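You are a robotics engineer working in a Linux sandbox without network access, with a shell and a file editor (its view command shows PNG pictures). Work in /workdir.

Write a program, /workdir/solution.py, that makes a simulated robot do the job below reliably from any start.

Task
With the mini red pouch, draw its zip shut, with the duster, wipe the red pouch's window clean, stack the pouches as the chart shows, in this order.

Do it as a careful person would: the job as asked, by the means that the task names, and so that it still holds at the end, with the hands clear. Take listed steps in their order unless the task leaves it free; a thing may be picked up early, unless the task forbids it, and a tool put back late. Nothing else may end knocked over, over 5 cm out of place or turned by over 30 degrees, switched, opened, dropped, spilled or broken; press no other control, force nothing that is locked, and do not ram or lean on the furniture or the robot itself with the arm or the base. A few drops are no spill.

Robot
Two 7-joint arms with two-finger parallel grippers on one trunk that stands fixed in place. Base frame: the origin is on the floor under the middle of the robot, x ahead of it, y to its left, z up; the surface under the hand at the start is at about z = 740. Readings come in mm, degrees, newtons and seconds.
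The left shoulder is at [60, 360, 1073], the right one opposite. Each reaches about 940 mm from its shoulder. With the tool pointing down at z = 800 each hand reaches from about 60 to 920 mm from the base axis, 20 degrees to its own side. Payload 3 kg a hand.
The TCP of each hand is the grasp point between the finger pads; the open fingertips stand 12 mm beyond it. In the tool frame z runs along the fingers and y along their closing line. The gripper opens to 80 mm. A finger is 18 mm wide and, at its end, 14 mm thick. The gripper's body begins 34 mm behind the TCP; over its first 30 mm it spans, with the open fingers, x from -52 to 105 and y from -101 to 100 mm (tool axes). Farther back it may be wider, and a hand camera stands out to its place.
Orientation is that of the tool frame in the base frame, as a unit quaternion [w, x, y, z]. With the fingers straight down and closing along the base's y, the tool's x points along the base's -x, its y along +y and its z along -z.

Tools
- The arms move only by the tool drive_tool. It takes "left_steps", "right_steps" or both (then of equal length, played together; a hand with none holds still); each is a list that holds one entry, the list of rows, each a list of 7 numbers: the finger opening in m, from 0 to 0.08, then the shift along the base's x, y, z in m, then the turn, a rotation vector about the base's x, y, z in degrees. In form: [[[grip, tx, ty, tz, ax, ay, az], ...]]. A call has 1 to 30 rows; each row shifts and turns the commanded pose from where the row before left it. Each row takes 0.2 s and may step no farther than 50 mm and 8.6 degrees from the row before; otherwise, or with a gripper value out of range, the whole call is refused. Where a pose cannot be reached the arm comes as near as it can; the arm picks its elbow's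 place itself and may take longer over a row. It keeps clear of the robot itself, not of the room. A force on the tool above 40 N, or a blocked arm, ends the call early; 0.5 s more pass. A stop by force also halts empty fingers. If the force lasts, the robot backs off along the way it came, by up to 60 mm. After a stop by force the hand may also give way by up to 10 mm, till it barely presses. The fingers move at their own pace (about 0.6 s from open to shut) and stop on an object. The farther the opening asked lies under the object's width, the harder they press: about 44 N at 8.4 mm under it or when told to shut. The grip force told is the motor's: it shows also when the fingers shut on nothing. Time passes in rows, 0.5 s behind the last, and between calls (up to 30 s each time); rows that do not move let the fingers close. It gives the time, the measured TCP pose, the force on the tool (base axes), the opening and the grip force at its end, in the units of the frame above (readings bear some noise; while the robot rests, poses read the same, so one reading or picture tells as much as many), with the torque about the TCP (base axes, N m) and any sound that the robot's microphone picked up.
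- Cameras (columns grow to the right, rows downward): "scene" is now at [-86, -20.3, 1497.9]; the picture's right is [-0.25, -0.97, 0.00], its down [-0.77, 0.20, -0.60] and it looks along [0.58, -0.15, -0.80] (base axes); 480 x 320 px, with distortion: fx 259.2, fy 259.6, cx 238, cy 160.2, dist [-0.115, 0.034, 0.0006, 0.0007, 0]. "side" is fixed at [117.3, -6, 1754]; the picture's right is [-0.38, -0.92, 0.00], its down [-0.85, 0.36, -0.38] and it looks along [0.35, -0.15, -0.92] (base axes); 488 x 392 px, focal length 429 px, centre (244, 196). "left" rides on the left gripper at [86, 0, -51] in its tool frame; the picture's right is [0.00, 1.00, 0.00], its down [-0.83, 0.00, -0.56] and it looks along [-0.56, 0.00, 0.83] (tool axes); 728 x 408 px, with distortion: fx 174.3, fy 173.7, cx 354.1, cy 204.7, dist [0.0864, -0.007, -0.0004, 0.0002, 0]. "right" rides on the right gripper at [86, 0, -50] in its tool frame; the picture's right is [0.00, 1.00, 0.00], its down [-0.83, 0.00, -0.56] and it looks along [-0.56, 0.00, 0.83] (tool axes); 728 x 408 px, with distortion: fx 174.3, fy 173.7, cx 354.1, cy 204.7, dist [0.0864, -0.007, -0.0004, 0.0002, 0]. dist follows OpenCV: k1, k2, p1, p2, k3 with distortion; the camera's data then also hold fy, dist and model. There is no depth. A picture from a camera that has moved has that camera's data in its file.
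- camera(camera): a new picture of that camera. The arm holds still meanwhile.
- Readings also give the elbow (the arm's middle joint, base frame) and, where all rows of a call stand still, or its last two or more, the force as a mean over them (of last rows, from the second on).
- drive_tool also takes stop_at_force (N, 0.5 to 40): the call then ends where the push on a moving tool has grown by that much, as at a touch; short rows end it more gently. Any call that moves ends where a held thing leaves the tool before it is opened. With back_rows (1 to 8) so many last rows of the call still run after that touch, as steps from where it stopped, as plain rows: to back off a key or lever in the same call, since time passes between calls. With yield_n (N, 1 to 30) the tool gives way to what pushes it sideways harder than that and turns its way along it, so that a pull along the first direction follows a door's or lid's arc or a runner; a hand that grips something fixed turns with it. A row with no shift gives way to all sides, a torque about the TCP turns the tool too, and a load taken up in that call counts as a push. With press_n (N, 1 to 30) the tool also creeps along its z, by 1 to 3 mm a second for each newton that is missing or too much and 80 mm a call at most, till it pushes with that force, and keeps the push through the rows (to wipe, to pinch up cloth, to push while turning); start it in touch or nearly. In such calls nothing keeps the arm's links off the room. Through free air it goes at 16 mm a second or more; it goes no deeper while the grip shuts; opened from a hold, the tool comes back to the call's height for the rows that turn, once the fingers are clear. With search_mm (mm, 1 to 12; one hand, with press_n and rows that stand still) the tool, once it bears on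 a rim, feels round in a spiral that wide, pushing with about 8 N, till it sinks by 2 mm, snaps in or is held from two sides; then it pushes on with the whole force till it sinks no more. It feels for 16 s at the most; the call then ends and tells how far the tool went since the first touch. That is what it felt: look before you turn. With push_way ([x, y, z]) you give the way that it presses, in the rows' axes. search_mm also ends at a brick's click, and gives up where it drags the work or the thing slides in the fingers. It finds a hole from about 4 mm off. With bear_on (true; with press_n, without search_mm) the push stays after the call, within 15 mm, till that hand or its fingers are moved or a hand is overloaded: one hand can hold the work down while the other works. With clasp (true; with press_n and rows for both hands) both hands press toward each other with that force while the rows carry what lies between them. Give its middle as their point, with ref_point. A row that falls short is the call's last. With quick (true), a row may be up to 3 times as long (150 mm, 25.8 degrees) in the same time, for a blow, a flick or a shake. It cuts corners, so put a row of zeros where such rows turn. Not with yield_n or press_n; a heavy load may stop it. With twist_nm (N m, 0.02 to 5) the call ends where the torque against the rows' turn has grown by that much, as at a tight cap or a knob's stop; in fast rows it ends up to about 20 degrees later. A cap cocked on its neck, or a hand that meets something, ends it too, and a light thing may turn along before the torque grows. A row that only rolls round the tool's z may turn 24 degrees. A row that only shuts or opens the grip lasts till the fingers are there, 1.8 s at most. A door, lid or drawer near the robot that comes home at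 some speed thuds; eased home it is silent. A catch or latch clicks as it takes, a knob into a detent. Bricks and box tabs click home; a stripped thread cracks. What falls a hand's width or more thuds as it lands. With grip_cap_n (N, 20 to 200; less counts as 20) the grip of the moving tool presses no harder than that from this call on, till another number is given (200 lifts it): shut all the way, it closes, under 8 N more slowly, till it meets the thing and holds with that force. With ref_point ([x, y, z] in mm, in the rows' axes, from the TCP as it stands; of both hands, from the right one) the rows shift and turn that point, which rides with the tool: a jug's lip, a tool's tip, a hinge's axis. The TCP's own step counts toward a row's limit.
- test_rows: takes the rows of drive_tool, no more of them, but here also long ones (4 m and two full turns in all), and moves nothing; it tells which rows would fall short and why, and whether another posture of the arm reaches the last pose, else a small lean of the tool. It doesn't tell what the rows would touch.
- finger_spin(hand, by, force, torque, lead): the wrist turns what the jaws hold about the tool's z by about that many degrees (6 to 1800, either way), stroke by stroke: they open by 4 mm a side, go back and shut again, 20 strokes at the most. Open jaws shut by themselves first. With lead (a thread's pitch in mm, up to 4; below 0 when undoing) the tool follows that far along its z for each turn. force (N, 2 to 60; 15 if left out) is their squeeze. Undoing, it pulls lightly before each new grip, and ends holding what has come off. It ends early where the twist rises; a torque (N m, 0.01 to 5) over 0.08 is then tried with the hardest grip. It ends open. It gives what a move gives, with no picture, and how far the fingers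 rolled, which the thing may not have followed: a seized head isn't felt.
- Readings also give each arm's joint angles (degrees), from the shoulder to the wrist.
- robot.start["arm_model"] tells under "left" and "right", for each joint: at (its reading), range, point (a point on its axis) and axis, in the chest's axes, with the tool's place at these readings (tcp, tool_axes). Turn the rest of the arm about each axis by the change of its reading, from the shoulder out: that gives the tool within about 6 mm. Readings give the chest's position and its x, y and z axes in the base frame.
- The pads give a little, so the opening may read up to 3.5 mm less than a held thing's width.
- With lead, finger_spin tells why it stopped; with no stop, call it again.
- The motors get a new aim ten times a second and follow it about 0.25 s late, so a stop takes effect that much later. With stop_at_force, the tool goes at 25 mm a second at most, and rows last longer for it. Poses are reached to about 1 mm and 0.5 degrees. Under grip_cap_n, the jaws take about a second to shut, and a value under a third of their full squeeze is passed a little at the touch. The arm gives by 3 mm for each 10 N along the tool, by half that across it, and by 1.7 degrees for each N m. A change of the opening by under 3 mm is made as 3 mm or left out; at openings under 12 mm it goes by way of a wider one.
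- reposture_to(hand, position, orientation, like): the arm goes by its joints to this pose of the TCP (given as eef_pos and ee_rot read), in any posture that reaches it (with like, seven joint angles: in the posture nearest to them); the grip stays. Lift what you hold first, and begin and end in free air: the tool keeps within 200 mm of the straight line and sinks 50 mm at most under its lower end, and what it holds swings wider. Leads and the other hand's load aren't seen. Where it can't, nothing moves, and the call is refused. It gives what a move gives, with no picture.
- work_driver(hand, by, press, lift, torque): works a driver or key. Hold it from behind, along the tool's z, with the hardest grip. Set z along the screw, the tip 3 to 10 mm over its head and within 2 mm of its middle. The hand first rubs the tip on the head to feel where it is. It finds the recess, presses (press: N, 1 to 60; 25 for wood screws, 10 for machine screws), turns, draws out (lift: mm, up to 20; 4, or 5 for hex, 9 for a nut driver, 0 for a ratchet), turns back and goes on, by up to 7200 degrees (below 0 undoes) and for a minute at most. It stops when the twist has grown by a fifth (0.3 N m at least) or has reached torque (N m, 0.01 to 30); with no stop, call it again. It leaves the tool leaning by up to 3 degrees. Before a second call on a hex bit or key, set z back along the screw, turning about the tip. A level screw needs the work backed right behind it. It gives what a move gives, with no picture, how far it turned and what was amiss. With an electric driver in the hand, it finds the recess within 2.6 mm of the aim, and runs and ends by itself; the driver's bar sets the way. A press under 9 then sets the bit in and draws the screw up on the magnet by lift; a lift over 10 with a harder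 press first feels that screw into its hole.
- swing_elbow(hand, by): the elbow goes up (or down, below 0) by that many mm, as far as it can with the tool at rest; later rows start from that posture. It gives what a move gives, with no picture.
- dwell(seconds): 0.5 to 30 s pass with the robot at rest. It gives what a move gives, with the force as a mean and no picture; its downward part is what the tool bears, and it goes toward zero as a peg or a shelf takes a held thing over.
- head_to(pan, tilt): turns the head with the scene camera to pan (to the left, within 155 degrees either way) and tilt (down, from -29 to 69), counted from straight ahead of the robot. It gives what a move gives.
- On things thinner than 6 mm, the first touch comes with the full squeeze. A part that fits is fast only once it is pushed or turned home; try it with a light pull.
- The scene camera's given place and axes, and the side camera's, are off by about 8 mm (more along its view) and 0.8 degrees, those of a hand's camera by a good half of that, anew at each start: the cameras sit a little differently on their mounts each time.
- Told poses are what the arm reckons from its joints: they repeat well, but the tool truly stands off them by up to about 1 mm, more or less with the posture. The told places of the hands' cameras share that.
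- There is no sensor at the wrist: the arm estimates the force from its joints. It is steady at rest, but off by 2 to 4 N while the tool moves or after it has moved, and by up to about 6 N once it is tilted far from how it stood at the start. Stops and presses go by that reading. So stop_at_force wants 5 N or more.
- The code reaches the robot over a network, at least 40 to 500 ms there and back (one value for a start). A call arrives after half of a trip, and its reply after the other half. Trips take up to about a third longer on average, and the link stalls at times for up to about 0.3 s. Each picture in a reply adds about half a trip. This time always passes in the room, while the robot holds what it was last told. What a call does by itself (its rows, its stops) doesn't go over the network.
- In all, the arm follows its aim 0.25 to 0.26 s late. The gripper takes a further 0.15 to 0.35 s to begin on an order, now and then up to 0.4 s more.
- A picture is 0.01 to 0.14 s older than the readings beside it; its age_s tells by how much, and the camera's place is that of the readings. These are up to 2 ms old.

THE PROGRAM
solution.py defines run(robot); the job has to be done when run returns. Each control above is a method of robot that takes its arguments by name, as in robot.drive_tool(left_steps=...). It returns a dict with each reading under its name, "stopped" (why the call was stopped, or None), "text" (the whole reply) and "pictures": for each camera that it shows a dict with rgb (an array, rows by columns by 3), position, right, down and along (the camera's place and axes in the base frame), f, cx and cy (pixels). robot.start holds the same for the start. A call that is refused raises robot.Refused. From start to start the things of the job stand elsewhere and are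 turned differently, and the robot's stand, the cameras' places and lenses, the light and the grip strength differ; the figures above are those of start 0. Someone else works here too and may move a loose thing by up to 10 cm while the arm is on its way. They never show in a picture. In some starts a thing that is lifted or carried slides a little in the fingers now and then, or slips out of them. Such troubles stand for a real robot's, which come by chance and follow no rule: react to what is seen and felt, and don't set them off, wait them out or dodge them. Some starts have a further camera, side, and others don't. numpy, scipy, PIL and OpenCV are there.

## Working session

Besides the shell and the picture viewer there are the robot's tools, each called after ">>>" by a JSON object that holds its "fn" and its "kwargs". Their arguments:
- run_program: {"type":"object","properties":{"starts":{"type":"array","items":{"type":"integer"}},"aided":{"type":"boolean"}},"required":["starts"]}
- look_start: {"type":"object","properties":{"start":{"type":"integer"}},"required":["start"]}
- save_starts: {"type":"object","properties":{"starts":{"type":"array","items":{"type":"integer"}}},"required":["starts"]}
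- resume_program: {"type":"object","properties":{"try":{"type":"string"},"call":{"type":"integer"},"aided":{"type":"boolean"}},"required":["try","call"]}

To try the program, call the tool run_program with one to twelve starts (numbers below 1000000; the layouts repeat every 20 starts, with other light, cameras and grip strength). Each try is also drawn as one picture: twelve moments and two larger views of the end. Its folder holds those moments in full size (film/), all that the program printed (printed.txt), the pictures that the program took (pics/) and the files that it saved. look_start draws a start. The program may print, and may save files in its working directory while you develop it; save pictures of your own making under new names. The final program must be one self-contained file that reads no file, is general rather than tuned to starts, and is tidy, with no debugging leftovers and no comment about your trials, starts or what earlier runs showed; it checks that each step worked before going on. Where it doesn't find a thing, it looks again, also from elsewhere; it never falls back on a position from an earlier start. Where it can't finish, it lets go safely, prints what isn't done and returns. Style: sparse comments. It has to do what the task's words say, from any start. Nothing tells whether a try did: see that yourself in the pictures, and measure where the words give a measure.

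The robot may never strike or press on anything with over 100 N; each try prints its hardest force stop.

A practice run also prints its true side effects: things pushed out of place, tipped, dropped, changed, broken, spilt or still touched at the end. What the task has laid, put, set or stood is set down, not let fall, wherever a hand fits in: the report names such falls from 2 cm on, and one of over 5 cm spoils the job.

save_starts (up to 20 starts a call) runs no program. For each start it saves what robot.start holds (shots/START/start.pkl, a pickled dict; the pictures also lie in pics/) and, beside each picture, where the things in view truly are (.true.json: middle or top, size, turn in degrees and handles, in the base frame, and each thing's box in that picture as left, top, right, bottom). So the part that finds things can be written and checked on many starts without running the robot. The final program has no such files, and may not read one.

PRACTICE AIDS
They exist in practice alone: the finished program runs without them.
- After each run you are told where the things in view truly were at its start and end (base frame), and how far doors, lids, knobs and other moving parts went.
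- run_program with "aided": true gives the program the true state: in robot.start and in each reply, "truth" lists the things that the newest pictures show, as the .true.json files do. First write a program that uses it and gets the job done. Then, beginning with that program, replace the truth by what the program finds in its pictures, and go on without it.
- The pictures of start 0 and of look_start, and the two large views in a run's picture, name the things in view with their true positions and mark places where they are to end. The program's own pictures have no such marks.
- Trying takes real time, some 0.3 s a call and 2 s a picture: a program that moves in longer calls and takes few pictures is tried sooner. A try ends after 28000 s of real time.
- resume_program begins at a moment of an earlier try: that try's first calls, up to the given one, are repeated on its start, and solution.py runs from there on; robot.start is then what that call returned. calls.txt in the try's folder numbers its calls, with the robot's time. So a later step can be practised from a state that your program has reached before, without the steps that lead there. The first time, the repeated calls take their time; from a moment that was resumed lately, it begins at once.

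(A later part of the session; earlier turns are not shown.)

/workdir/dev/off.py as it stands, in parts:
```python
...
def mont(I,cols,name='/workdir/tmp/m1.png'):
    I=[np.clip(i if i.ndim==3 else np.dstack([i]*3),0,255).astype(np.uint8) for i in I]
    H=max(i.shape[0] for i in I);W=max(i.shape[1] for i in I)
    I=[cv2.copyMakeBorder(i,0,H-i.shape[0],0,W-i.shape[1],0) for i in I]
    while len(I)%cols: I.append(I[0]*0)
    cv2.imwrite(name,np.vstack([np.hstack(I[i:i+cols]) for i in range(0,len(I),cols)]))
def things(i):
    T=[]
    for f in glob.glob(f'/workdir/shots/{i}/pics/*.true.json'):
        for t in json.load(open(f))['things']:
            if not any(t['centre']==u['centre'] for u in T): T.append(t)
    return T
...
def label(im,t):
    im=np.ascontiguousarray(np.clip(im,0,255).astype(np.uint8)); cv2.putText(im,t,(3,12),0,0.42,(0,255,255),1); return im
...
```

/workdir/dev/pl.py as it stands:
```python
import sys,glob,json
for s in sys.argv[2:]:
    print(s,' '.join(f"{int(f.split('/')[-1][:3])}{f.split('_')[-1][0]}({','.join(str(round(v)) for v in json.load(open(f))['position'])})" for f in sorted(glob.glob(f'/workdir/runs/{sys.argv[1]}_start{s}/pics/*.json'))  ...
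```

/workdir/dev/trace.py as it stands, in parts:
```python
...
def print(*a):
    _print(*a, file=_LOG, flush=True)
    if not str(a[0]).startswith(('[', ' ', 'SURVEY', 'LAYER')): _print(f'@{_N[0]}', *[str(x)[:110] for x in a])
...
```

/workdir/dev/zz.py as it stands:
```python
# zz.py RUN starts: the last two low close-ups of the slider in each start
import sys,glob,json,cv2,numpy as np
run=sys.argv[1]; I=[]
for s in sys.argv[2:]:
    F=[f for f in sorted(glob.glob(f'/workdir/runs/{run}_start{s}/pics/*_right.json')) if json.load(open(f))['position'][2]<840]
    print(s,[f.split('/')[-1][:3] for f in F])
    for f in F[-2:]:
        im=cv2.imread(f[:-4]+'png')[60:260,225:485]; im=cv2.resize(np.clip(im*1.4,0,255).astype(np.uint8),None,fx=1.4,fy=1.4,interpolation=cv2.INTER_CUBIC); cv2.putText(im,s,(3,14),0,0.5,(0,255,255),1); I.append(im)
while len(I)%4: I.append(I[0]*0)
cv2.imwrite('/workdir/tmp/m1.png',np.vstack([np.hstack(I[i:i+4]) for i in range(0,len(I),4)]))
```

>>> {"fn": "run_program", "kwargs": {"starts": [71,72,73,74,75,76,77,78,79,80]}}

```text
start 71: the program ran to its end; ended at 632 s after 268 calls; force stops 0; side effects: none; picture: runs/053_start71/film.png
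truly, at the start (base frame, mm): mini red pouch middle [517.0, -192.0, 768.0]; duster middle [520.0, -420.0, 751.0], its own corners [[569.0, -472.0, 750.0], [570.0, -367.0, 750.0], [471.0, -368.0, 750.0], [470.0, -472.0, 750.0]], 100% lying open; packing card middle [675.0, -443.0, 804.0], turned 0.0 degrees; packing card middle [675.0, -479.0, 804.0], turned 0.0 degrees; packing card middle [675.0, -515.0, 804.0], turned 0.0 degrees; packing card middle [675.0, -551.0, 804.0], turned 0.0 degrees; mini blue pouch middle [530.0, 78.0, 761.0]; mini blue pouch middle [695.0, 103.0, 761.0]; mini blue pouch middle [695.0, -84.0, 761.0]; white stacking plate middle [690.0, -295.0, 753.0], turned -90.0 degrees; pouch batch board middle [605.0, -190.0, 755.0], turned -90.0 degrees
truly, at the end (base frame, mm): mini red pouch middle [695.0, -319.0, 853.0]; duster middle [521.0, -425.0, 756.0], its own corners [[560.0, -438.0, 750.0], [562.0, -387.0, 750.0], [464.0, -398.0, 750.0], [506.0, -417.0, 750.0]], 60% lying open; packing card middle [702.0, -319.0, 808.0], turned 91.0 degrees; packing card middle [700.0, -320.0, 783.0], turned 91.0 degrees; packing card middle [702.0, -320.0, 758.0], turned 90.0 degrees; packing card middle [699.0, -319.0, 833.0], turned 90.0 degrees; mini blue pouch middle [698.0, -320.0, 821.0]; mini blue pouch middle [699.0, -322.0, 796.0]; mini blue pouch middle [707.0, -322.0, 771.0]; white stacking plate middle [702.0, -323.0, 753.0], turned -90.0 degrees
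truly, parts that move: door lever turns from 0 (shut) to 40 (open) degrees: -0 at the start, -0 to -0 on the way, -0 at the end
wipe_window: the arm fell 7 mm short

start 72: the program ran to its end; ended at 618 s after 270 calls; force stops 0; side effects: none; picture: runs/053_start72/film.png
truly, at the start (base frame, mm): mini red pouch middle [467.0, -142.0, 768.0]; duster middle [470.0, -370.0, 751.0], its own corners [[519.0, -422.0, 750.0], [520.0, -317.0, 750.0], [421.0, -318.0, 750.0], [420.0, -422.0, 750.0]], 100% lying open; packing card middle [625.0, -393.0, 804.0], turned 0.0 degrees; packing card middle [625.0, -429.0, 804.0], turned 0.0 degrees; packing card middle [625.0, -465.0, 804.0], turned 0.0 degrees; packing card middle [625.0, -501.0, 804.0], turned 0.0 degrees; mini blue pouch middle [480.0, 128.0, 761.0]; mini blue pouch middle [645.0, 153.0, 761.0]; mini blue pouch middle [645.0, -34.0, 761.0]; white stacking plate middle [680.0, -268.0, 753.0], turned 93.0 degrees; pouch batch board middle [555.0, -140.0, 755.0], turned -90.0 degrees
truly, at the end (base frame, mm): mini red pouch middle [677.0, -265.0, 853.0]; duster middle [462.0, -366.0, 758.0], its own corners [[504.0, -356.0, 752.0], [505.0, -339.0, 753.0], [422.0, -365.0, 750.0], [454.0, -365.0, 750.0]], 41% lying open; packing card middle [682.0, -267.0, 833.0], turned 92.0 degrees; packing card middle [682.0, -265.0, 783.0], turned 93.0 degrees; packing card middle [679.0, -265.0, 758.0], turned 92.0 degrees; packing card middle [684.0, -267.0, 808.0], turned 92.0 degrees; mini blue pouch middle [682.0, -269.0, 821.0]; mini blue pouch middle [679.0, -267.0, 796.0]; mini blue pouch middle [684.0, -267.0, 771.0]; white stacking plate middle [681.0, -268.0, 753.0], turned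 93.0 degrees; door lever middle [822.0, 512.0, 1021.0], turned to -0.0 degrees (shut 0.0, open 40.0)
truly, parts that move: door lever turns from 0 (shut) to 40 (open) degrees: -0 at the start, -0 to -0 on the way, -0 at the end

start 73: the program ran to its end; ended at 523 s after 256 calls; force stops 0; side effects: none; picture: runs/053_start73/film.png
truly, at the start (base frame, mm): mini red pouch middle [467.0, -142.0, 768.0]; duster middle [470.0, -370.0, 751.0], its own corners [[519.0, -422.0, 750.0], [520.0, -317.0, 750.0], [421.0, -318.0, 750.0], [420.0, -422.0, 750.0]], 100% lying open; packing card middle [625.0, -393.0, 804.0], turned 0.0 degrees; packing card middle [625.0, -429.0, 804.0], turned 0.0 degrees; packing card middle [625.0, -465.0, 804.0], turned 0.0 degrees; packing card middle [625.0, -501.0, 804.0], turned 0.0 degrees; mini blue pouch middle [480.0, 128.0, 761.0]; mini blue pouch middle [645.0, 153.0, 761.0]; mini blue pouch middle [645.0, -34.0, 761.0]; white stacking plate middle [640.0, -245.0, 753.0], turned -90.0 degrees; pouch batch board middle [555.0, -140.0, 755.0], turned -90.0 degrees
truly, at the end (base frame, mm): mini red pouch middle [640.0, -248.0, 854.0]; duster middle [472.0, -373.0, 755.0], its own corners [[522.0, -417.0, 754.0], [513.0, -319.0, 753.0], [424.0, -344.0, 767.0], [433.0, -425.0, 750.0]], 85% lying open; packing card middle [643.0, -248.0, 833.0], turned 90.0 degrees; packing card middle [646.0, -246.0, 783.0], turned 90.0 degrees; packing card middle [640.0, -245.0, 758.0], turned 90.0 degrees; packing card middle [644.0, -246.0, 808.0], turned 89.0 degrees; mini blue pouch middle [642.0, -247.0, 821.0]; mini blue pouch middle [641.0, -248.0, 796.0]; mini blue pouch middle [646.0, -248.0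, 771.0]; white stacking plate middle [640.0, -245.0, 753.0], turned -90.0 degrees; door lever middle [822.0, 512.0, 1021.0], turned to -0.0 degrees (shut 0.0, open 40.0)
truly, parts that move: door lever turns from 0 (shut) to 40 (open) degrees: -0 at the start, -0 to -0 on the way, -0 at the end
add_layer: stopped (right hand): the held thing left the tool; the commanded pose is now the measured one

start 74: the program ran to its end; ended at 589 s after 254 calls; force stops 0; side effects: none; picture: runs/053_start74/film.png
truly, at the start (base frame, mm): mini red pouch middle [417.0, -142.0, 768.0]; duster middle [420.0, -370.0, 751.0], its own corners [[469.0, -422.0, 750.0], [470.0, -317.0, 750.0], [371.0, -318.0, 750.0], [370.0, -422.0, 750.0]], 100% lying open; packing card middle [575.0, -394.0, 804.0], turned 0.0 degrees; packing card middle [575.0, -430.0, 804.0], turned 0.0 degrees; packing card middle [575.0, -466.0, 804.0], turned 0.0 degrees; packing card middle [575.0, -502.0, 804.0], turned 0.0 degrees; mini blue pouch middle [430.0, 128.0, 761.0]; mini blue pouch middle [595.0, 153.0, 761.0]; mini blue pouch middle [595.0, -34.0, 761.0]; white stacking plate middle [590.0, -245.0, 753.0], turned -90.0 degrees; pouch batch board middle [505.0, -140.0, 755.0], turned -90.0 degrees
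truly, at the end (base frame, mm): mini red pouch middle [585.0, -242.0, 854.0]; duster middle [426.0, -359.0, 757.0], its own corners [[446.0, -415.0, 761.0], [473.0, -319.0, 750.0], [390.0, -335.0, 765.0], [388.0, -399.0, 750.0]], 68% lying open; packing card middle [589.0, -243.0, 833.0], turned 90.0 degrees; packing card middle [592.0, -242.0, 782.0], turned 91.0 degrees; packing card middle [588.0, -241.0, 758.0], turned 89.0 degrees; packing card middle [593.0, -243.0, 807.0], turned 89.0 degrees; mini blue pouch middle [591.0, -245.0, 821.0]; mini blue pouch middle [593.0, -245.0, 796.0]; mini blue pouch middle [594.0, -244.0, 771.0]; white stacking plate middle [591.0, -245.0, 753.0], turned -90.0 degrees; door lever middle [772.0, 512.0, 1021.0], turned to -0.0 degrees (shut 0.0, open 40.0); door middle [772.0, 800.0, 999.0], turned to 0.0 degrees (shut 0.0, open 100.0)
truly, parts that move: door lever turns from 0 (shut) to 40 (open) degrees: -0 at the start, -0 to -0 on the way, -0 at the end; door turns from 0 (shut) to 100 (open) degrees: 0 at the start, 0 to 0 on the way, 0 at the end

start 75: the program ran to its end; ended at 589 s after 283 calls; force stops 0; side effects: none; picture: runs/053_start75/film.png
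truly, at the start (base frame, mm): mini red pouch middle [417.0, -42.0, 768.0]; duster middle [420.0, -270.0, 751.0], its own corners [[469.0, -322.0, 750.0], [470.0, -217.0, 750.0], [371.0, -218.0, 750.0], [370.0, -322.0, 750.0]], 100% lying open; packing card middle [575.0, -294.0, 804.0], turned 0.0 degrees; packing card middle [575.0, -330.0, 804.0], turned 0.0 degrees; packing card middle [575.0, -366.0, 804.0], turned 0.0 degrees; packing card middle [575.0, -402.0, 804.0], turned 0.0 degrees; mini blue pouch middle [430.0, 228.0, 761.0]; mini blue pouch middle [595.0, 253.0, 761.0]; mini blue pouch middle [595.0, 66.0, 761.0]; white stacking plate middle [590.0, -145.0, 753.0], turned -90.0 degrees; pouch batch board middle [505.0, -40.0, 755.0], turned -90.0 degrees
truly, at the end (base frame, mm): mini red pouch middle [584.0, -141.0, 854.0]; duster middle [414.0, -272.0, 758.0], its own corners [[462.0, -284.0, 764.0], [457.0, -279.0, 750.0], [406.0, -267.0, 753.0], [376.0, -285.0, 754.0]], 41% lying open; packing card middle [586.0, -143.0, 833.0], turned 90.0 degrees; packing card middle [591.0, -143.0, 783.0], turned 90.0 degrees; packing card middle [591.0, -142.0, 758.0], turned 90.0 degrees; packing card middle [589.0, -142.0, 808.0], turned 90.0 degrees; mini blue pouch middle [586.0, -144.0, 821.0]; mini blue pouch middle [593.0, -149.0, 796.0]; mini blue pouch middle [594.0, -145.0, 771.0]; white stacking plate middle [590.0, -145.0, 753.0], turned -90.0 degrees; door lever middle [772.0, 612.0, 1021.0], turned to -0.0 degrees (shut 0.0, open 40.0)
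truly, parts that move: door lever turns from 0 (shut) to 40 (open) degrees: -0 at the start, -0 to -0 on the way, -0 at the end

start 76: the program ran to its end; ended at 561 s after 265 calls; force stops 0; side effects: none; picture: runs/053_start76/film.png
truly, at the start (base frame, mm): mini red pouch middle [517.0, -42.0, 768.0]; duster middle [520.0, -270.0, 751.0], its own corners [[569.0, -322.0, 750.0], [570.0, -217.0, 750.0], [471.0, -218.0, 750.0], [470.0, -322.0, 750.0]], 100% lying open; packing card middle [675.0, -293.0, 804.0], turned 0.0 degrees; packing card middle [675.0, -329.0, 804.0], turned 0.0 degrees; packing card middle [675.0, -365.0, 804.0], turned 0.0 degrees; packing card middle [675.0, -401.0, 804.0], turned 0.0 degrees; mini blue pouch middle [530.0, 228.0, 761.0]; mini blue pouch middle [695.0, 253.0, 761.0]; mini blue pouch middle [695.0, 66.0, 761.0]; white stacking plate middle [690.0, -145.0, 753.0], turned -90.0 degrees; pouch batch board middle [605.0, -40.0, 755.0], turned -90.0 degrees
truly, at the end (base frame, mm): mini red pouch middle [685.0, -139.0, 854.0]; duster middle [528.0, -282.0, 757.0], its own corners [[571.0, -326.0, 750.0], [564.0, -233.0, 750.0], [479.0, -253.0, 754.0], [508.0, -314.0, 750.0]], 68% lying open; packing card middle [696.0, -133.0, 833.0], turned 81.0 degrees; packing card middle [692.0, -136.0, 783.0], turned 91.0 degrees; packing card middle [693.0, -142.0, 758.0], turned 90.0 degrees; packing card middle [685.0, -136.0, 808.0], turned 88.0 degrees; mini blue pouch middle [695.0, -137.0, 821.0]; mini blue pouch middle [684.0, -140.0, 796.0]; mini blue pouch middle [694.0, -144.0, 771.0]; white stacking plate middle [691.0, -145.0, 753.0], turned -90.0 degrees
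truly, parts that move: door lever turns from 0 (shut) to 40 (open) degrees: -0 at the start, -0 to -0 on the way, -0 at the end

start 77: the program ran to its end; ended at 601 s after 307 calls; force stops 0; side effects: none; picture: runs/053_start77/film.png
truly, at the start (base frame, mm): mini red pouch middle [417.0, -42.0, 768.0]; duster middle [420.0, -270.0, 751.0], its own corners [[469.0, -322.0, 750.0], [470.0, -217.0, 750.0], [371.0, -218.0, 750.0], [370.0, -322.0, 750.0]], 100% lying open; packing card middle [575.0, -294.0, 804.0], turned 0.0 degrees; packing card middle [575.0, -330.0, 804.0], turned 0.0 degrees; packing card middle [575.0, -366.0, 804.0], turned 0.0 degrees; packing card middle [575.0, -402.0, 804.0], turned 0.0 degrees; mini blue pouch middle [430.0, 228.0, 761.0]; mini blue pouch middle [595.0, 253.0, 761.0]; mini blue pouch middle [595.0, 66.0, 761.0]; white stacking plate middle [590.0, -145.0, 753.0], turned -90.0 degrees; pouch batch board middle [505.0, -40.0, 755.0], turned -90.0 degrees
truly, at the end (base frame, mm): mini red pouch middle [423.0, -4.0, 767.0]; duster middle [423.0, -260.0, 757.0], its own corners [[475.0, -287.0, 751.0], [459.0, -254.0, 752.0], [411.0, -227.0, 761.0], [409.0, -291.0, 750.0]], 57% lying open; packing card middle [540.0, 69.0, 750.0], turned 91.0 degrees; packing card middle [590.0, -143.0, 809.0], turned 90.0 degrees; packing card middle [593.0, -141.0, 782.0], turned 90.0 degrees; packing card middle [589.0, -141.0, 758.0], turned 90.0 degrees; mini blue pouch middle [589.0, -143.0, 822.0]; mini blue pouch middle [590.0, -144.0, 796.0]; mini blue pouch middle [593.0, -145.0, 771.0]; white stacking plate middle [591.0, -145.0, 753.0], turned -90.0 degrees; door lever middle [772.0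, 612.0, 1021.0], turned to -0.0 degrees (shut 0.0, open 40.0)
truly, parts that move: door lever turns from 0 (shut) to 40 (open) degrees: -0 at the start, -0 to -0 on the way, -0 at the end
add_layer: stopped in row 14 (right hand): the held thing left the tool; the commanded pose is now the measured one
add_layer: the rack thing was not found
add_layer: the rack thing was not found
add_layer: the rack thing was not found
Not done: stacking the pouches

start 78: the program ran to its end; ended at 610 s after 266 calls; force stops 0; side effects: none; picture: runs/053_start78/film.png
truly, at the start (base frame, mm): mini red pouch middle [517.0, -42.0, 768.0]; duster middle [520.0, -270.0, 751.0], its own corners [[569.0, -322.0, 750.0], [570.0, -217.0, 750.0], [471.0, -218.0, 750.0], [470.0, -322.0, 750.0]], 100% lying open; packing card middle [675.0, -293.0, 804.0], turned 0.0 degrees; packing card middle [675.0, -329.0, 804.0], turned 0.0 degrees; packing card middle [675.0, -365.0, 804.0], turned 0.0 degrees; packing card middle [675.0, -401.0, 804.0], turned 0.0 degrees; mini blue pouch middle [530.0, 228.0, 761.0]; mini blue pouch middle [695.0, 253.0, 761.0]; mini blue pouch middle [695.0, 66.0, 761.0]; white stacking plate middle [690.0, -145.0, 753.0], turned -90.0 degrees; pouch batch board middle [605.0, -40.0, 755.0], turned -90.0 degrees
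truly, at the end (base frame, mm): mini red pouch middle [685.0, -139.0, 854.0]; duster middle [527.0, -267.0, 755.0], its own corners [[567.0, -321.0, 751.0], [572.0, -216.0, 754.0], [494.0, -240.0, 753.0], [500.0, -292.0, 750.0]], 80% lying open; packing card middle [687.0, -139.0, 834.0], turned 90.0 degrees; packing card middle [694.0, -139.0, 783.0], turned 90.0 degrees; packing card middle [691.0, -139.0, 758.0], turned 90.0 degrees; packing card middle [689.0, -139.0, 808.0], turned 90.0 degrees; mini blue pouch middle [688.0, -144.0, 822.0]; mini blue pouch middle [689.0, -144.0, 796.0]; mini blue pouch middle [695.0, -148.0, 772.0]; white stacking plate middle [691.0, -145.0, 753.0], turned -90.0 degrees
truly, parts that move: door lever turns from 0 (shut) to 40 (open) degrees: -0 at the start, -0 to -0 on the way, -0 at the end

start 79: the program ran to its end; ended at 617 s after 258 calls; force stops 0; side effects: none; picture: runs/053_start79/film.png
truly, at the start (base frame, mm): mini red pouch middle [517.0, -42.0, 768.0]; duster middle [520.0, -270.0, 751.0], its own corners [[569.0, -322.0, 750.0], [570.0, -217.0, 750.0], [471.0, -218.0, 750.0], [470.0, -322.0, 750.0]], 100% lying open; packing card middle [675.0, -293.0, 804.0], turned 0.0 degrees; packing card middle [675.0, -329.0, 804.0], turned 0.0 degrees; packing card middle [675.0, -365.0, 804.0], turned 0.0 degrees; packing card middle [675.0, -401.0, 804.0], turned 0.0 degrees; mini blue pouch middle [530.0, 228.0, 761.0]; mini blue pouch middle [695.0, 253.0, 761.0]; mini blue pouch middle [695.0, 66.0, 761.0]; white stacking plate middle [690.0, -145.0, 753.0], turned -90.0 degrees; pouch batch board middle [605.0, -40.0, 755.0], turned -90.0 degrees
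truly, at the end (base frame, mm): mini red pouch middle [688.0, -141.0, 854.0]; duster middle [522.0, -249.0, 758.0], its own corners [[562.0, -294.0, 752.0], [567.0, -225.0, 750.0], [471.0, -212.0, 750.0], [506.0, -241.0, 750.0]], 54% lying open; packing card middle [693.0, -141.0, 833.0], turned 87.0 degrees; packing card middle [693.0, -140.0, 783.0], turned 90.0 degrees; packing card middle [685.0, -141.0, 758.0], turned 90.0 degrees; packing card middle [690.0, -140.0, 808.0], turned 89.0 degrees; mini blue pouch middle [692.0, -141.0, 821.0]; mini blue pouch middle [689.0, -143.0, 796.0]; mini blue pouch middle [693.0, -144.0, 771.0]; white stacking plate middle [692.0, -145.0, 753.0], turned -90.0 degrees
truly, parts that move: door lever turns from 0 (shut) to 40 (open) degrees: -0 at the start, -0 to -0 on the way, -0 at the end

start 80: the program ran to its end; ended at 536 s after 257 calls; force stops 0; side effects: none; picture: runs/053_start80/film.png
truly, at the start (base frame, mm): mini red pouch middle [367.0, -142.0, 768.0]; duster middle [370.0, -370.0, 751.0], its own corners [[419.0, -422.0, 750.0], [420.0, -317.0, 750.0], [321.0, -318.0, 750.0], [320.0, -422.0, 750.0]], 100% lying open; packing card middle [525.0, -394.0, 804.0], turned 0.0 degrees; packing card middle [525.0, -430.0, 804.0], turned 0.0 degrees; packing card middle [525.0, -466.0, 804.0], turned 0.0 degrees; packing card middle [525.0, -502.0, 804.0], turned 0.0 degrees; mini blue pouch middle [380.0, 128.0, 761.0]; mini blue pouch middle [545.0, 153.0, 761.0]; mini blue pouch middle [545.0, -34.0, 761.0]; white stacking plate middle [540.0, -245.0, 753.0], turned -90.0 degrees; pouch batch board middle [455.0, -140.0, 755.0], turned -90.0 degrees
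truly, at the end (base frame, mm): mini red pouch middle [536.0, -239.0, 854.0]; duster middle [369.0, -379.0, 756.0], its own corners [[409.0, -425.0, 750.0], [395.0, -366.0, 750.0], [313.0, -339.0, 750.0], [363.0, -418.0, 763.0]], 69% lying open; packing card middle [539.0, -240.0, 833.0], turned 90.0 degrees; packing card middle [538.0, -248.0, 807.0], turned 86.0 degrees; packing card middle [541.0, -241.0, 758.0], turned 90.0 degrees; packing card middle [545.0, -242.0, 782.0], turned 90.0 degrees; mini blue pouch middle [541.0, -249.0, 820.0]; mini blue pouch middle [535.0, -252.0, 795.0]; mini blue pouch middle [546.0, -243.0, 771.0]; white stacking plate middle [542.0, -245.0, 753.0], turned -90.0 degrees; door lever middle [722.0, 512.0, 1021.0], turned to -0.0 degrees (shut 0.0, open 40.0); door middle [722.0, 800.0, 999.0], turned to 0.0 degrees (shut 0.0, open 100.0)
truly, parts that move: door turns from 0 (shut) to 100 (open) degrees: 0 at the start, 0 to 0 on the way, 0 at the end; door lever turns from 0 (shut) to 40 (open) degrees: -0 at the start, -0 to -0 on the way, -0 at the end
```

```bash
cd /workdir; python dev/zz.py 053 71 72 73 74 75 76 77 78 79 80; python dev/pl.py 053 77 73 71; sed -n 205,245p runs/053_start77/calls.txt | tr '\n' ';'
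```

```text
71 ['068', '071']
72 ['069', '071']
73 ['063', '066']
74 ['068', '070']
75 ['064', '067']
76 ['064', '067']
77 ['063', '066']
78 ['064', '067']
79 ['067', '069']
80 ['065', '067']
77 60r(403,-85,961) 63r(526,-105,821) 66r(529,-84,822) 70r(381,-267,958) 79l(414,17,961) 97l(414,19,961) 107l(418,44,961) 125l(418,45,960) 136r(391,-269,958) 138r(561,-144,993) 140r(489,-257,1055) 147r(590,-201,1031) 159r(564,-141,974) 168r(564,-141,975) 172r(596,24,950) 183r(562,-141,959) 185r(489,-256,1055) 192r(591,-199,1030) 199r(564,-141,1001) 206r(564,-142,1002) 209r(549,160,949) 214l(586,312,949) 226r(564,-142,1001) 229r(595,19,949) 240r(563,-142,986) 242r(489,-256,1055) 249r(588,-199,1030) 258r(588,-199,1030) 264r(562,-141,1028) 272r(562,-142,1028) 274r(423,185,949) 284r(563,-141,1013) 286r(489,-256,1055) 288r(505,-208,1054) 294r(589,-198,1031) 304r(562,-141,1055) 306r(489,-255,1055) 308r(490,-256,1165) 310r(489,-128,1145) 312r(489,-386,1145) 314r(537,-271,1055) 316r(426,-271,1145) 322r(489,-258,1055) 324r(489,-256,1165) 326r(489,-126,1145) 328r(489,-387,1145) 330r(536,-272,1055) 332r(425,-273,1144) 337r(489,-258,1055) 339r(489,-256,1165) 341r(489,-127,1144) 344r(489,-386,1145) 346r(537,-271,1055) 348r(426,-270,1145)
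73 60r(449,-189,960) 63r(576,-212,818) 66r(580,-192,818) 70r(406,-360,958) 79l(473,-77,963) 97l(474,-77,964) 106l(479,-52,963) 123l(480,-49,964) 135r(434,-367,958) 137r(606,-242,993) 139r(557,-349,1055) 153r(606,-241,974) 155r(606,-241,974) 157r(548,-213,974) 167r(607,-242,975) 170r(641,-78,950) 182r(606,-242,959) 184r(557,-349,1055) 191r(642,-302,1031) 202r(607,-242,1001) 210r(607,-241,1001) 213r(621,92,949) 224r(607,-242,986) 226r(557,-350,1055) 233r(640,-301,1031) 239r(606,-242,1028) 247r(607,-242,1027) 249r(470,78,949) 259r(607,-241,1012) 261r(556,-351,1054) 268r(644,-299,1032) 274r(607,-241,1054) 282r(607,-242,1054) 284r(477,-155,961) 294r(608,-244,1050)
71 65r(503,-239,959) 68r(627,-256,817) 71r(631,-235,818) 75r(452,-409,956) 84l(522,-133,958) 102l(522,-132,957) 111l(524,-118,957) 128l(526,-113,957) 141r(488,-419,956) 156r(488,-418,956) 158r(657,-295,991) 160r(608,-405,1053) 167r(703,-378,1031) 178r(667,-320,973) 188r(666,-320,973) 192r(692,-126,948) 203r(668,-320,958) 205r(608,-404,1053) 212r(704,-376,1031) 218r(668,-320,1000) 226r(668,-320,1000) 229r(666,42,947) 240r(668,-320,984) 243r(608,-405,1053) 245r(602,-355,1053) 251r(699,-374,1031) 258r(667,-321,1026) 265r(666,-320,1026) 267r(525,35,947) 277r(667,-319,1010) 279r(608,-404,1053) 286r(697,-376,1032) 292r(666,-319,1052) 300r(666,-319,1052) 302r(524,-212,959) 312r(666,-318,1049)
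205 424.9 s camera;206 427.9 s drive_tool;207 430.6 s drive_tool;208 432.8 s drive_tool;209 435.0 s drive_tool;210 437.4 s reposture_to;211 437.4 s camera;212 440.9 s drive_tool;213 445.6 s drive_tool;214 447.1 s drive_tool;215 448.5 s drive_tool;216 450.7 s drive_tool;217 452.5 s drive_tool;218 454.8 s reposture_to;219 454.8 s camera;220 458.3 s drive_tool;221 459.9 s drive_tool;222 463.7 s drive_tool;223 464.9 s drive_tool;224 467.4 s reposture_to;225 467.4 s camera;226 469.4 s reposture_to;227 470.9 s drive_tool;228 475.9 s drive_tool;229 476.9 s drive_tool;230 478.5 s reposture_to;231 479.6 s drive_tool;232 479.7 s camera;233 482.6 s reposture_to;234 482.6 s camera;235 485.5 s drive_tool;236 488.3 s drive_tool;237 492.0 s drive_tool;238 497.6 s drive_tool;239 501.8 s drive_tool;240 503.2 s drive_tool;241 506.1 s drive_tool;242 508.9 s reposture_to;243 509.0 s camera;244 510.6 s reposture_to;245 510.7 s camera;
```

View /workdir/tmp/m1.png

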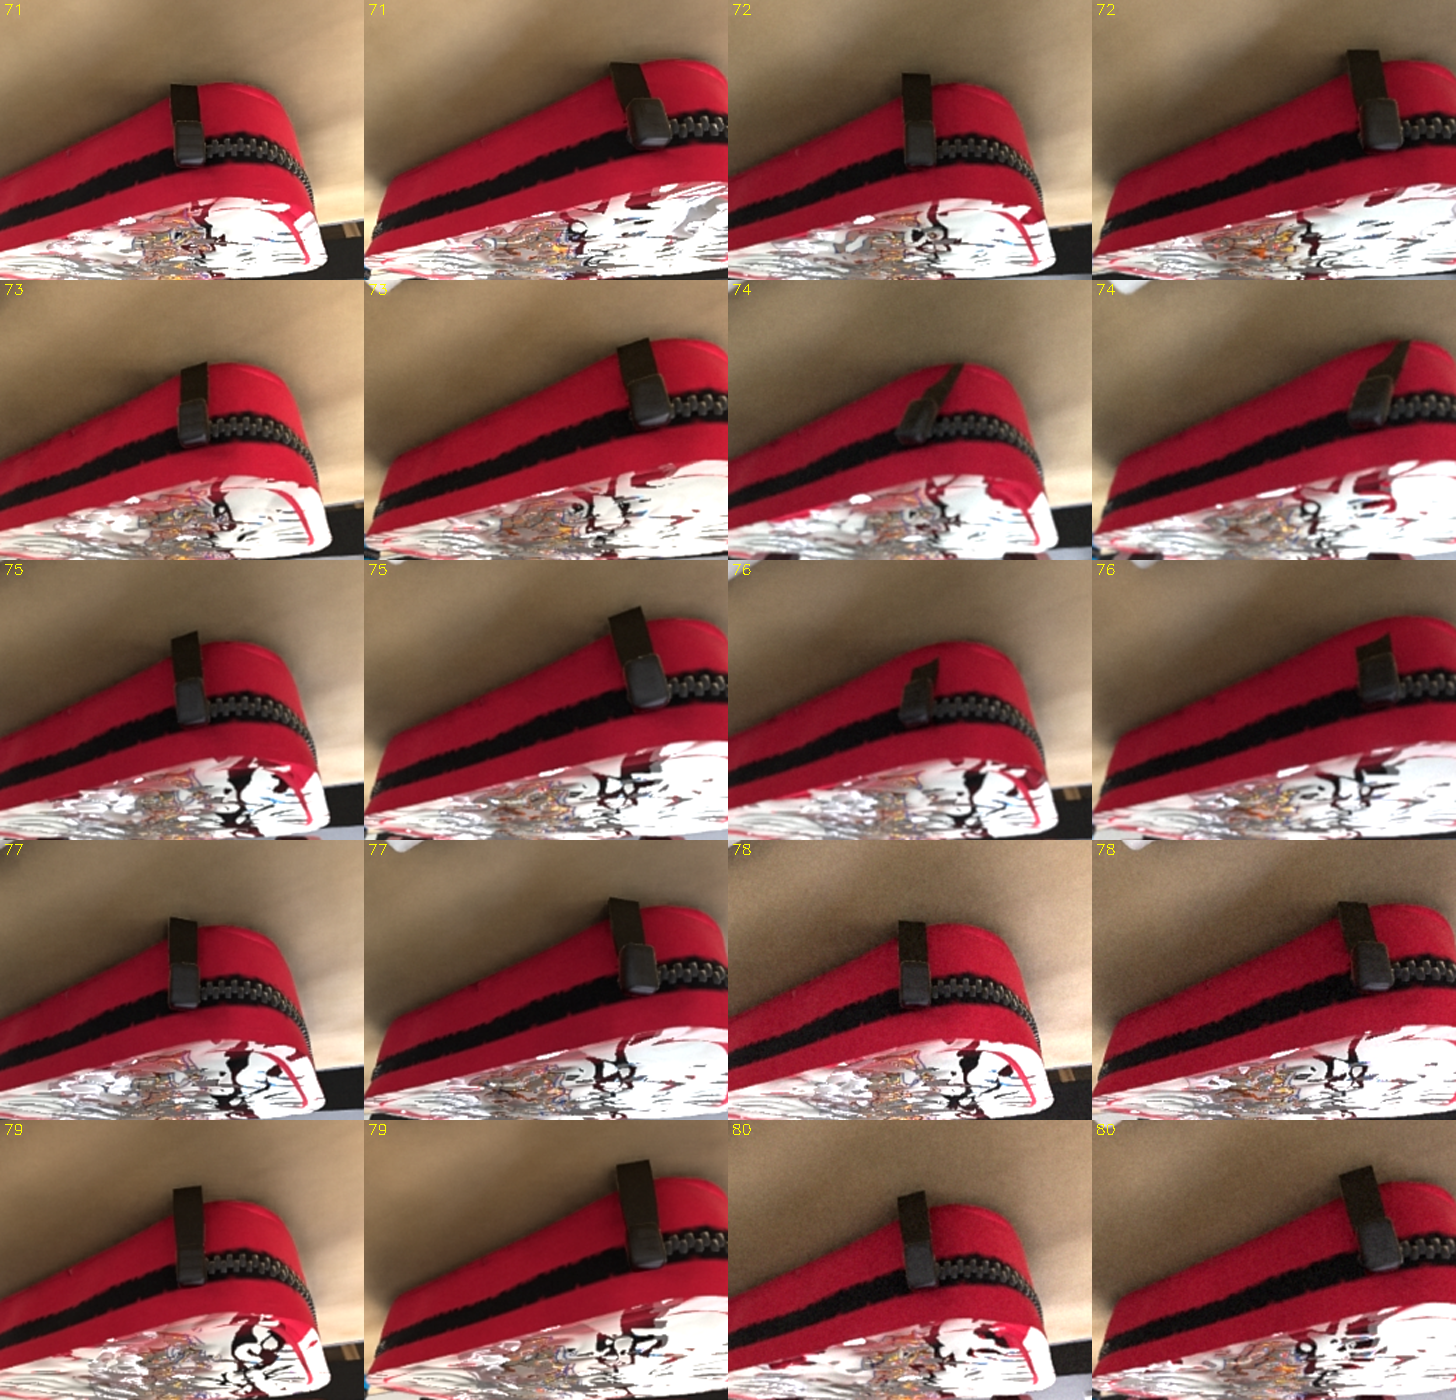

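```bash
cd /workdir && sed -n 245,265p runs/053_start77/calls.txt | tr '\n' ';'; echo; sed -n 112,140p runs/053_start73/calls.txt | tr '\n' ';'; cat > tmp/v.py <<'E'
exec(open('dev/off.py').read())
I=[]
for s,N in ((77,(147,192,249,258,294)),(73,(191,233,268))):
    for n in N:
        im=cv2.imread(f'runs/053_start{s}/pics/{n:03d}_right.png')[215:315,305:405]; I.append(label(cv2.resize(255*(im/255)**0.7,None,fx=3.6,fy=3.6,interpolation=cv2.INTER_CUBIC),f'{s} {n}'))
mont(I,4)
mont([label(cv2.imread(f'runs/053_start{s}/pics/{n:03d}_right.png'),f'{s} {n}') for s,n in ((77,294),(77,304),(73,139),(73,153),(73,157),(73,167))],2,'tmp/m2.png')
E
python tmp/v.py
```

```text
245 510.7 s camera;246 513.0 s reposture_to;247 513.1 s camera;248 516.8 s drive_tool;249 519.6 s drive_tool;250 521.8 s drive_tool;251 524.0 s drive_tool;252 526.4 s reposture_to;253 526.5 s camera;254 530.3 s drive_tool;255 531.7 s drive_tool;256 532.9 s drive_tool;257 534.1 s drive_tool;258 536.4 s reposture_to;259 538.5 s reposture_to;260 541.5 s reposture_to;261 543.6 s drive_tool;262 543.7 s camera;263 546.0 s reposture_to;264 546.0 s camera;265 548.5 s reposture_to;
112 231.8 s reposture_to;113 231.9 s camera;114 234.9 s drive_tool;115 237.7 s drive_tool;116 239.9 s drive_tool;117 242.1 s drive_tool;118 244.3 s reposture_to;119 245.9 s drive_tool;120 247.0 s drive_tool;121 248.2 s drive_tool;122 250.2 s reposture_to;123 252.2 s reposture_to;124 253.6 s drive_tool;125 253.7 s camera;126 254.7 s reposture_to;127 254.8 s camera;128 256.1 s reposture_to;129 256.2 s camera;130 257.3 s reposture_to;131 258.5 s drive_tool;132 261.4 s drive_tool;133 266.8 s drive_tool;134 268.0 s drive_tool;135 269.1 s drive_tool;136 270.3 s reposture_to;137 271.5 s drive_tool;138 271.6 s camera;139 273.2 s reposture_to;140 274.8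 s reposture_to;
```

View /workdir/tmp/m1.png

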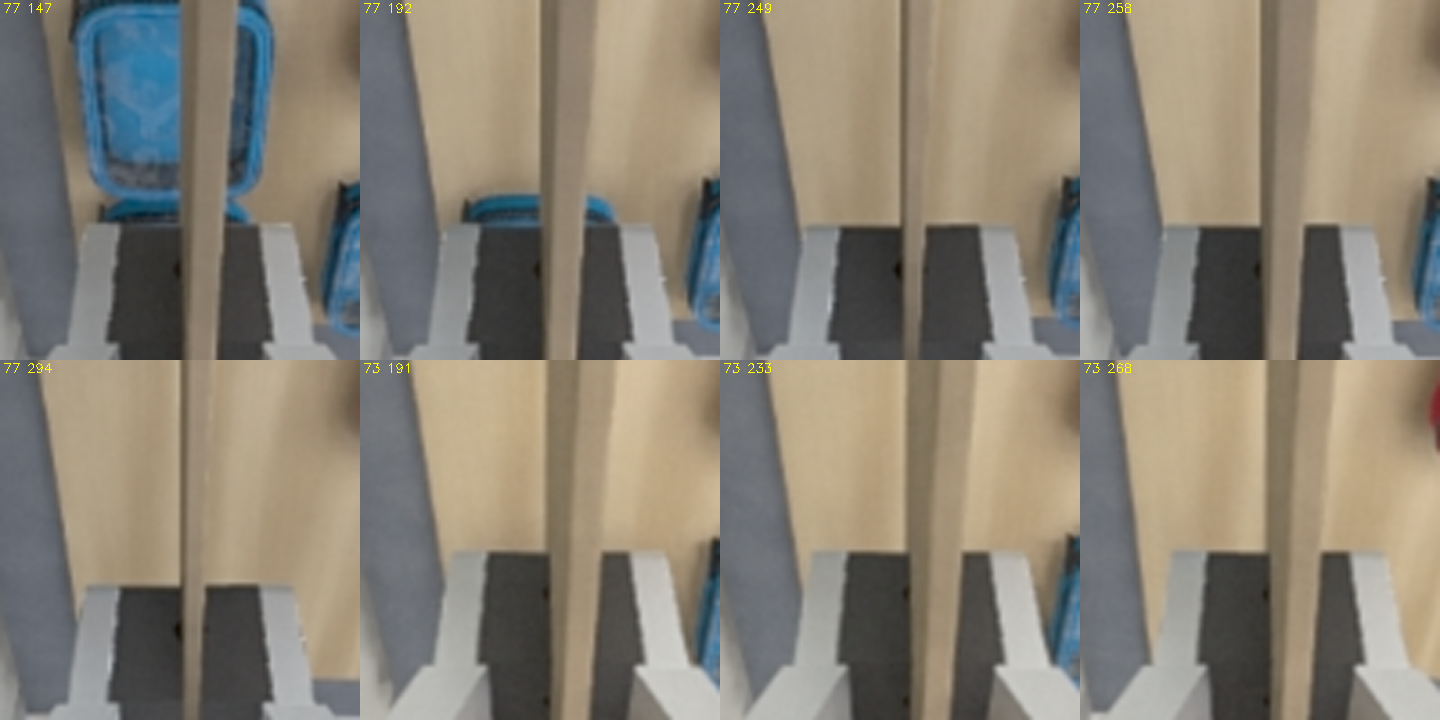

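View /workdir/tmp/m2.png

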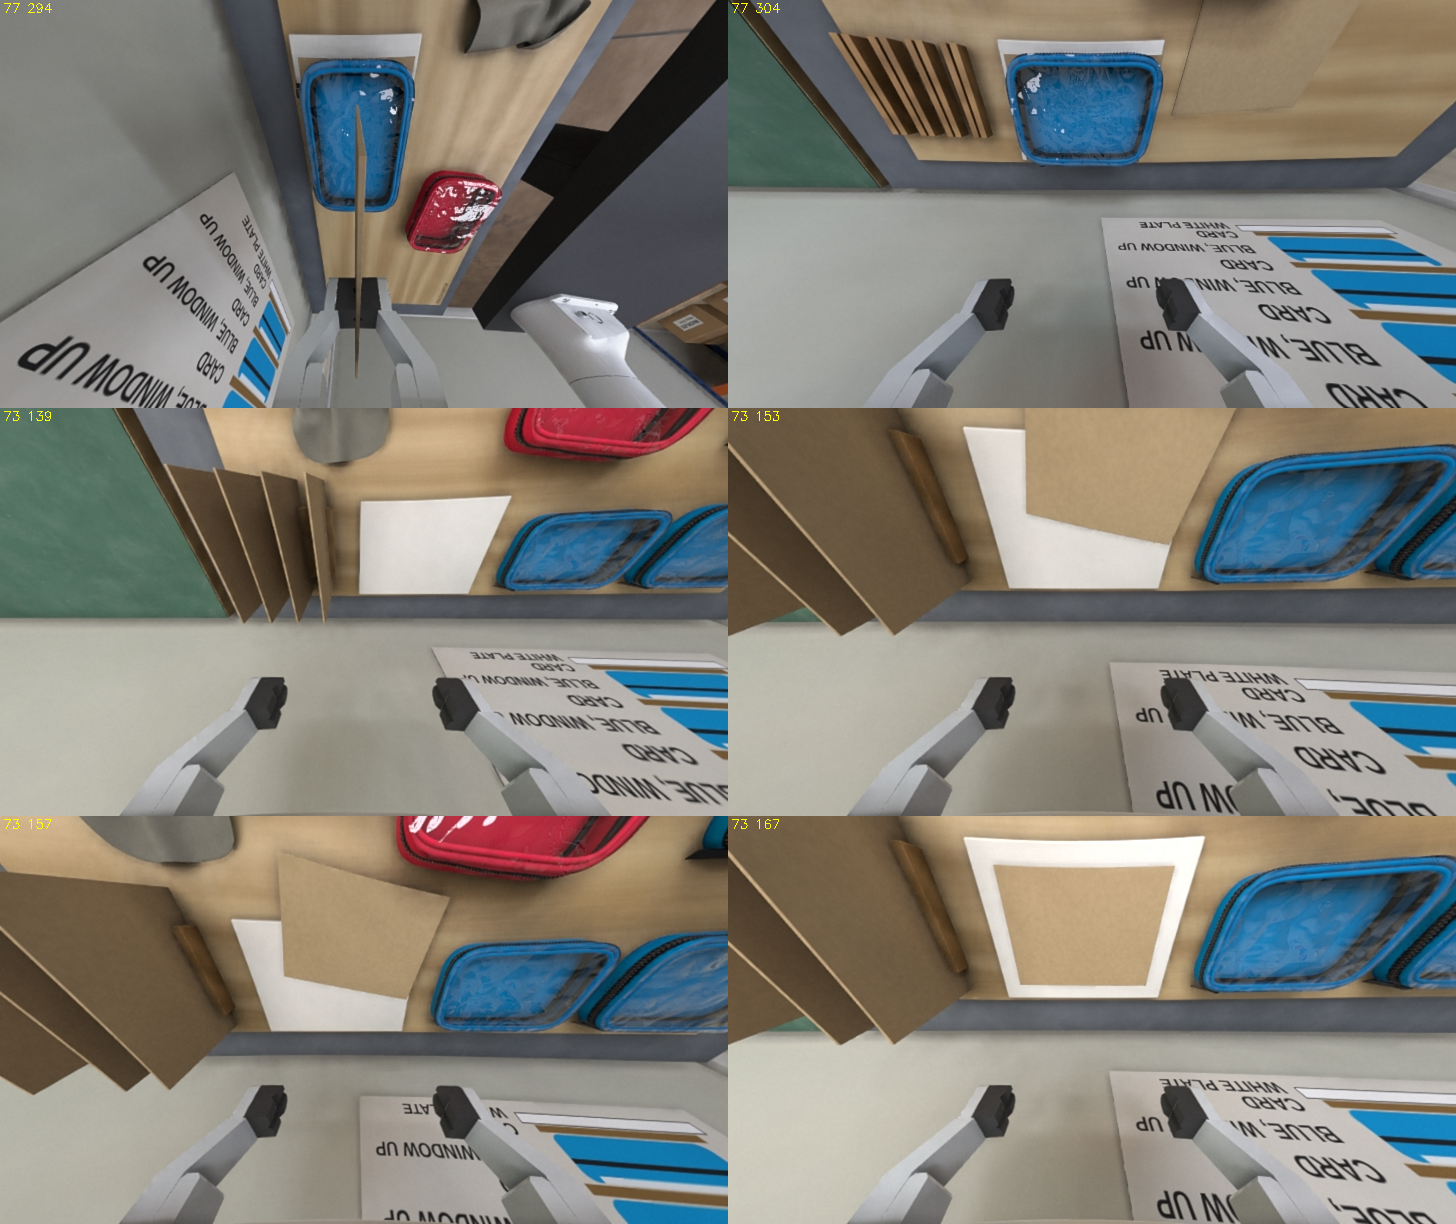

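```bash
cd /workdir && grep -l "left the tool" runs/*/printed.txt runs/*/trace.txt | cut -d/ -f2 | uniq | sort -u | while read d; do echo "$d: $(grep -h 'STOP.*left the tool' runs/$d/trace.txt 2>/dev/null | awk '{print $1,$4}' | tr '\n' ' ') $(grep -h 'left the tool' runs/$d/printed.txt | cut -c1-22 | tr '\n' ' ')"; done; python - <<'E'
exec(open('/workdir/dev/off.py').read())
for t in things(15): print(t['name'],t['centre'],t.get('size'))
E
```

```text
016_start12:  [49] t=88.1 r=239 buil add_layer: stopped in  [66] t=126.0 r=376 add add_layer: stopped (ri 
016_start20:  [47] t=90.5 r=240 buil add_layer: stopped in  [64] t=128.4 r=380 add add_layer: stopped (ri 
016_start21:  [49] t=87.3 r=238 buil add_layer: stopped in  
016_start23:  [47] t=82.2 r=223 buil add_layer: stopped in  [63] t=115.2 r=347 add add_layer: stopped in  END stopped in row 2 ( 
016_start24:  [47] t=86.0 r=253 buil add_layer: stopped in  [63] t=117.2 r=356 add add_layer: stopped in  [89] t=156.3 r=477 add add_layer: stopped in  END stopped in row 2 ( 
016_start28:  [83] t=146.5 r=457 bui add_layer: stopped in  [99] t=182.0 r=626 bui add_layer: stopped in  
017_start12: [203] add_layer.lay_card.swing  @203 add_layer: stoppe 
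017_start8: [118] build_stack.add_layer.lay_card  
053_start73:  add_layer: stopped (ri 
053_start77:  add_layer: stopped in  
mini red pouch [417.0, -42.0, 768.0] None
duster [420.0, -270.0, 751.0] None
packing card [575.0, -294.0, 804.0] [160.0, 110.0, 2.0]
packing card [575.0, -330.0, 804.0] [160.0, 110.0, 2.0]
packing card [575.0, -366.0, 804.0] [160.0, 110.0, 2.0]
packing card [575.0, -402.0, 804.0] [160.0, 110.0, 2.0]
mini blue pouch [430.0, 228.0, 761.0] None
mini blue pouch [595.0, 253.0, 761.0] None
mini blue pouch [595.0, 66.0, 761.0] None
white stacking plate [590.0, -145.0, 753.0] [200.0, 145.0, 8.0]
pouch batch board [505.0, -40.0, 755.0] [760.0, 330.0, 31.0]
```

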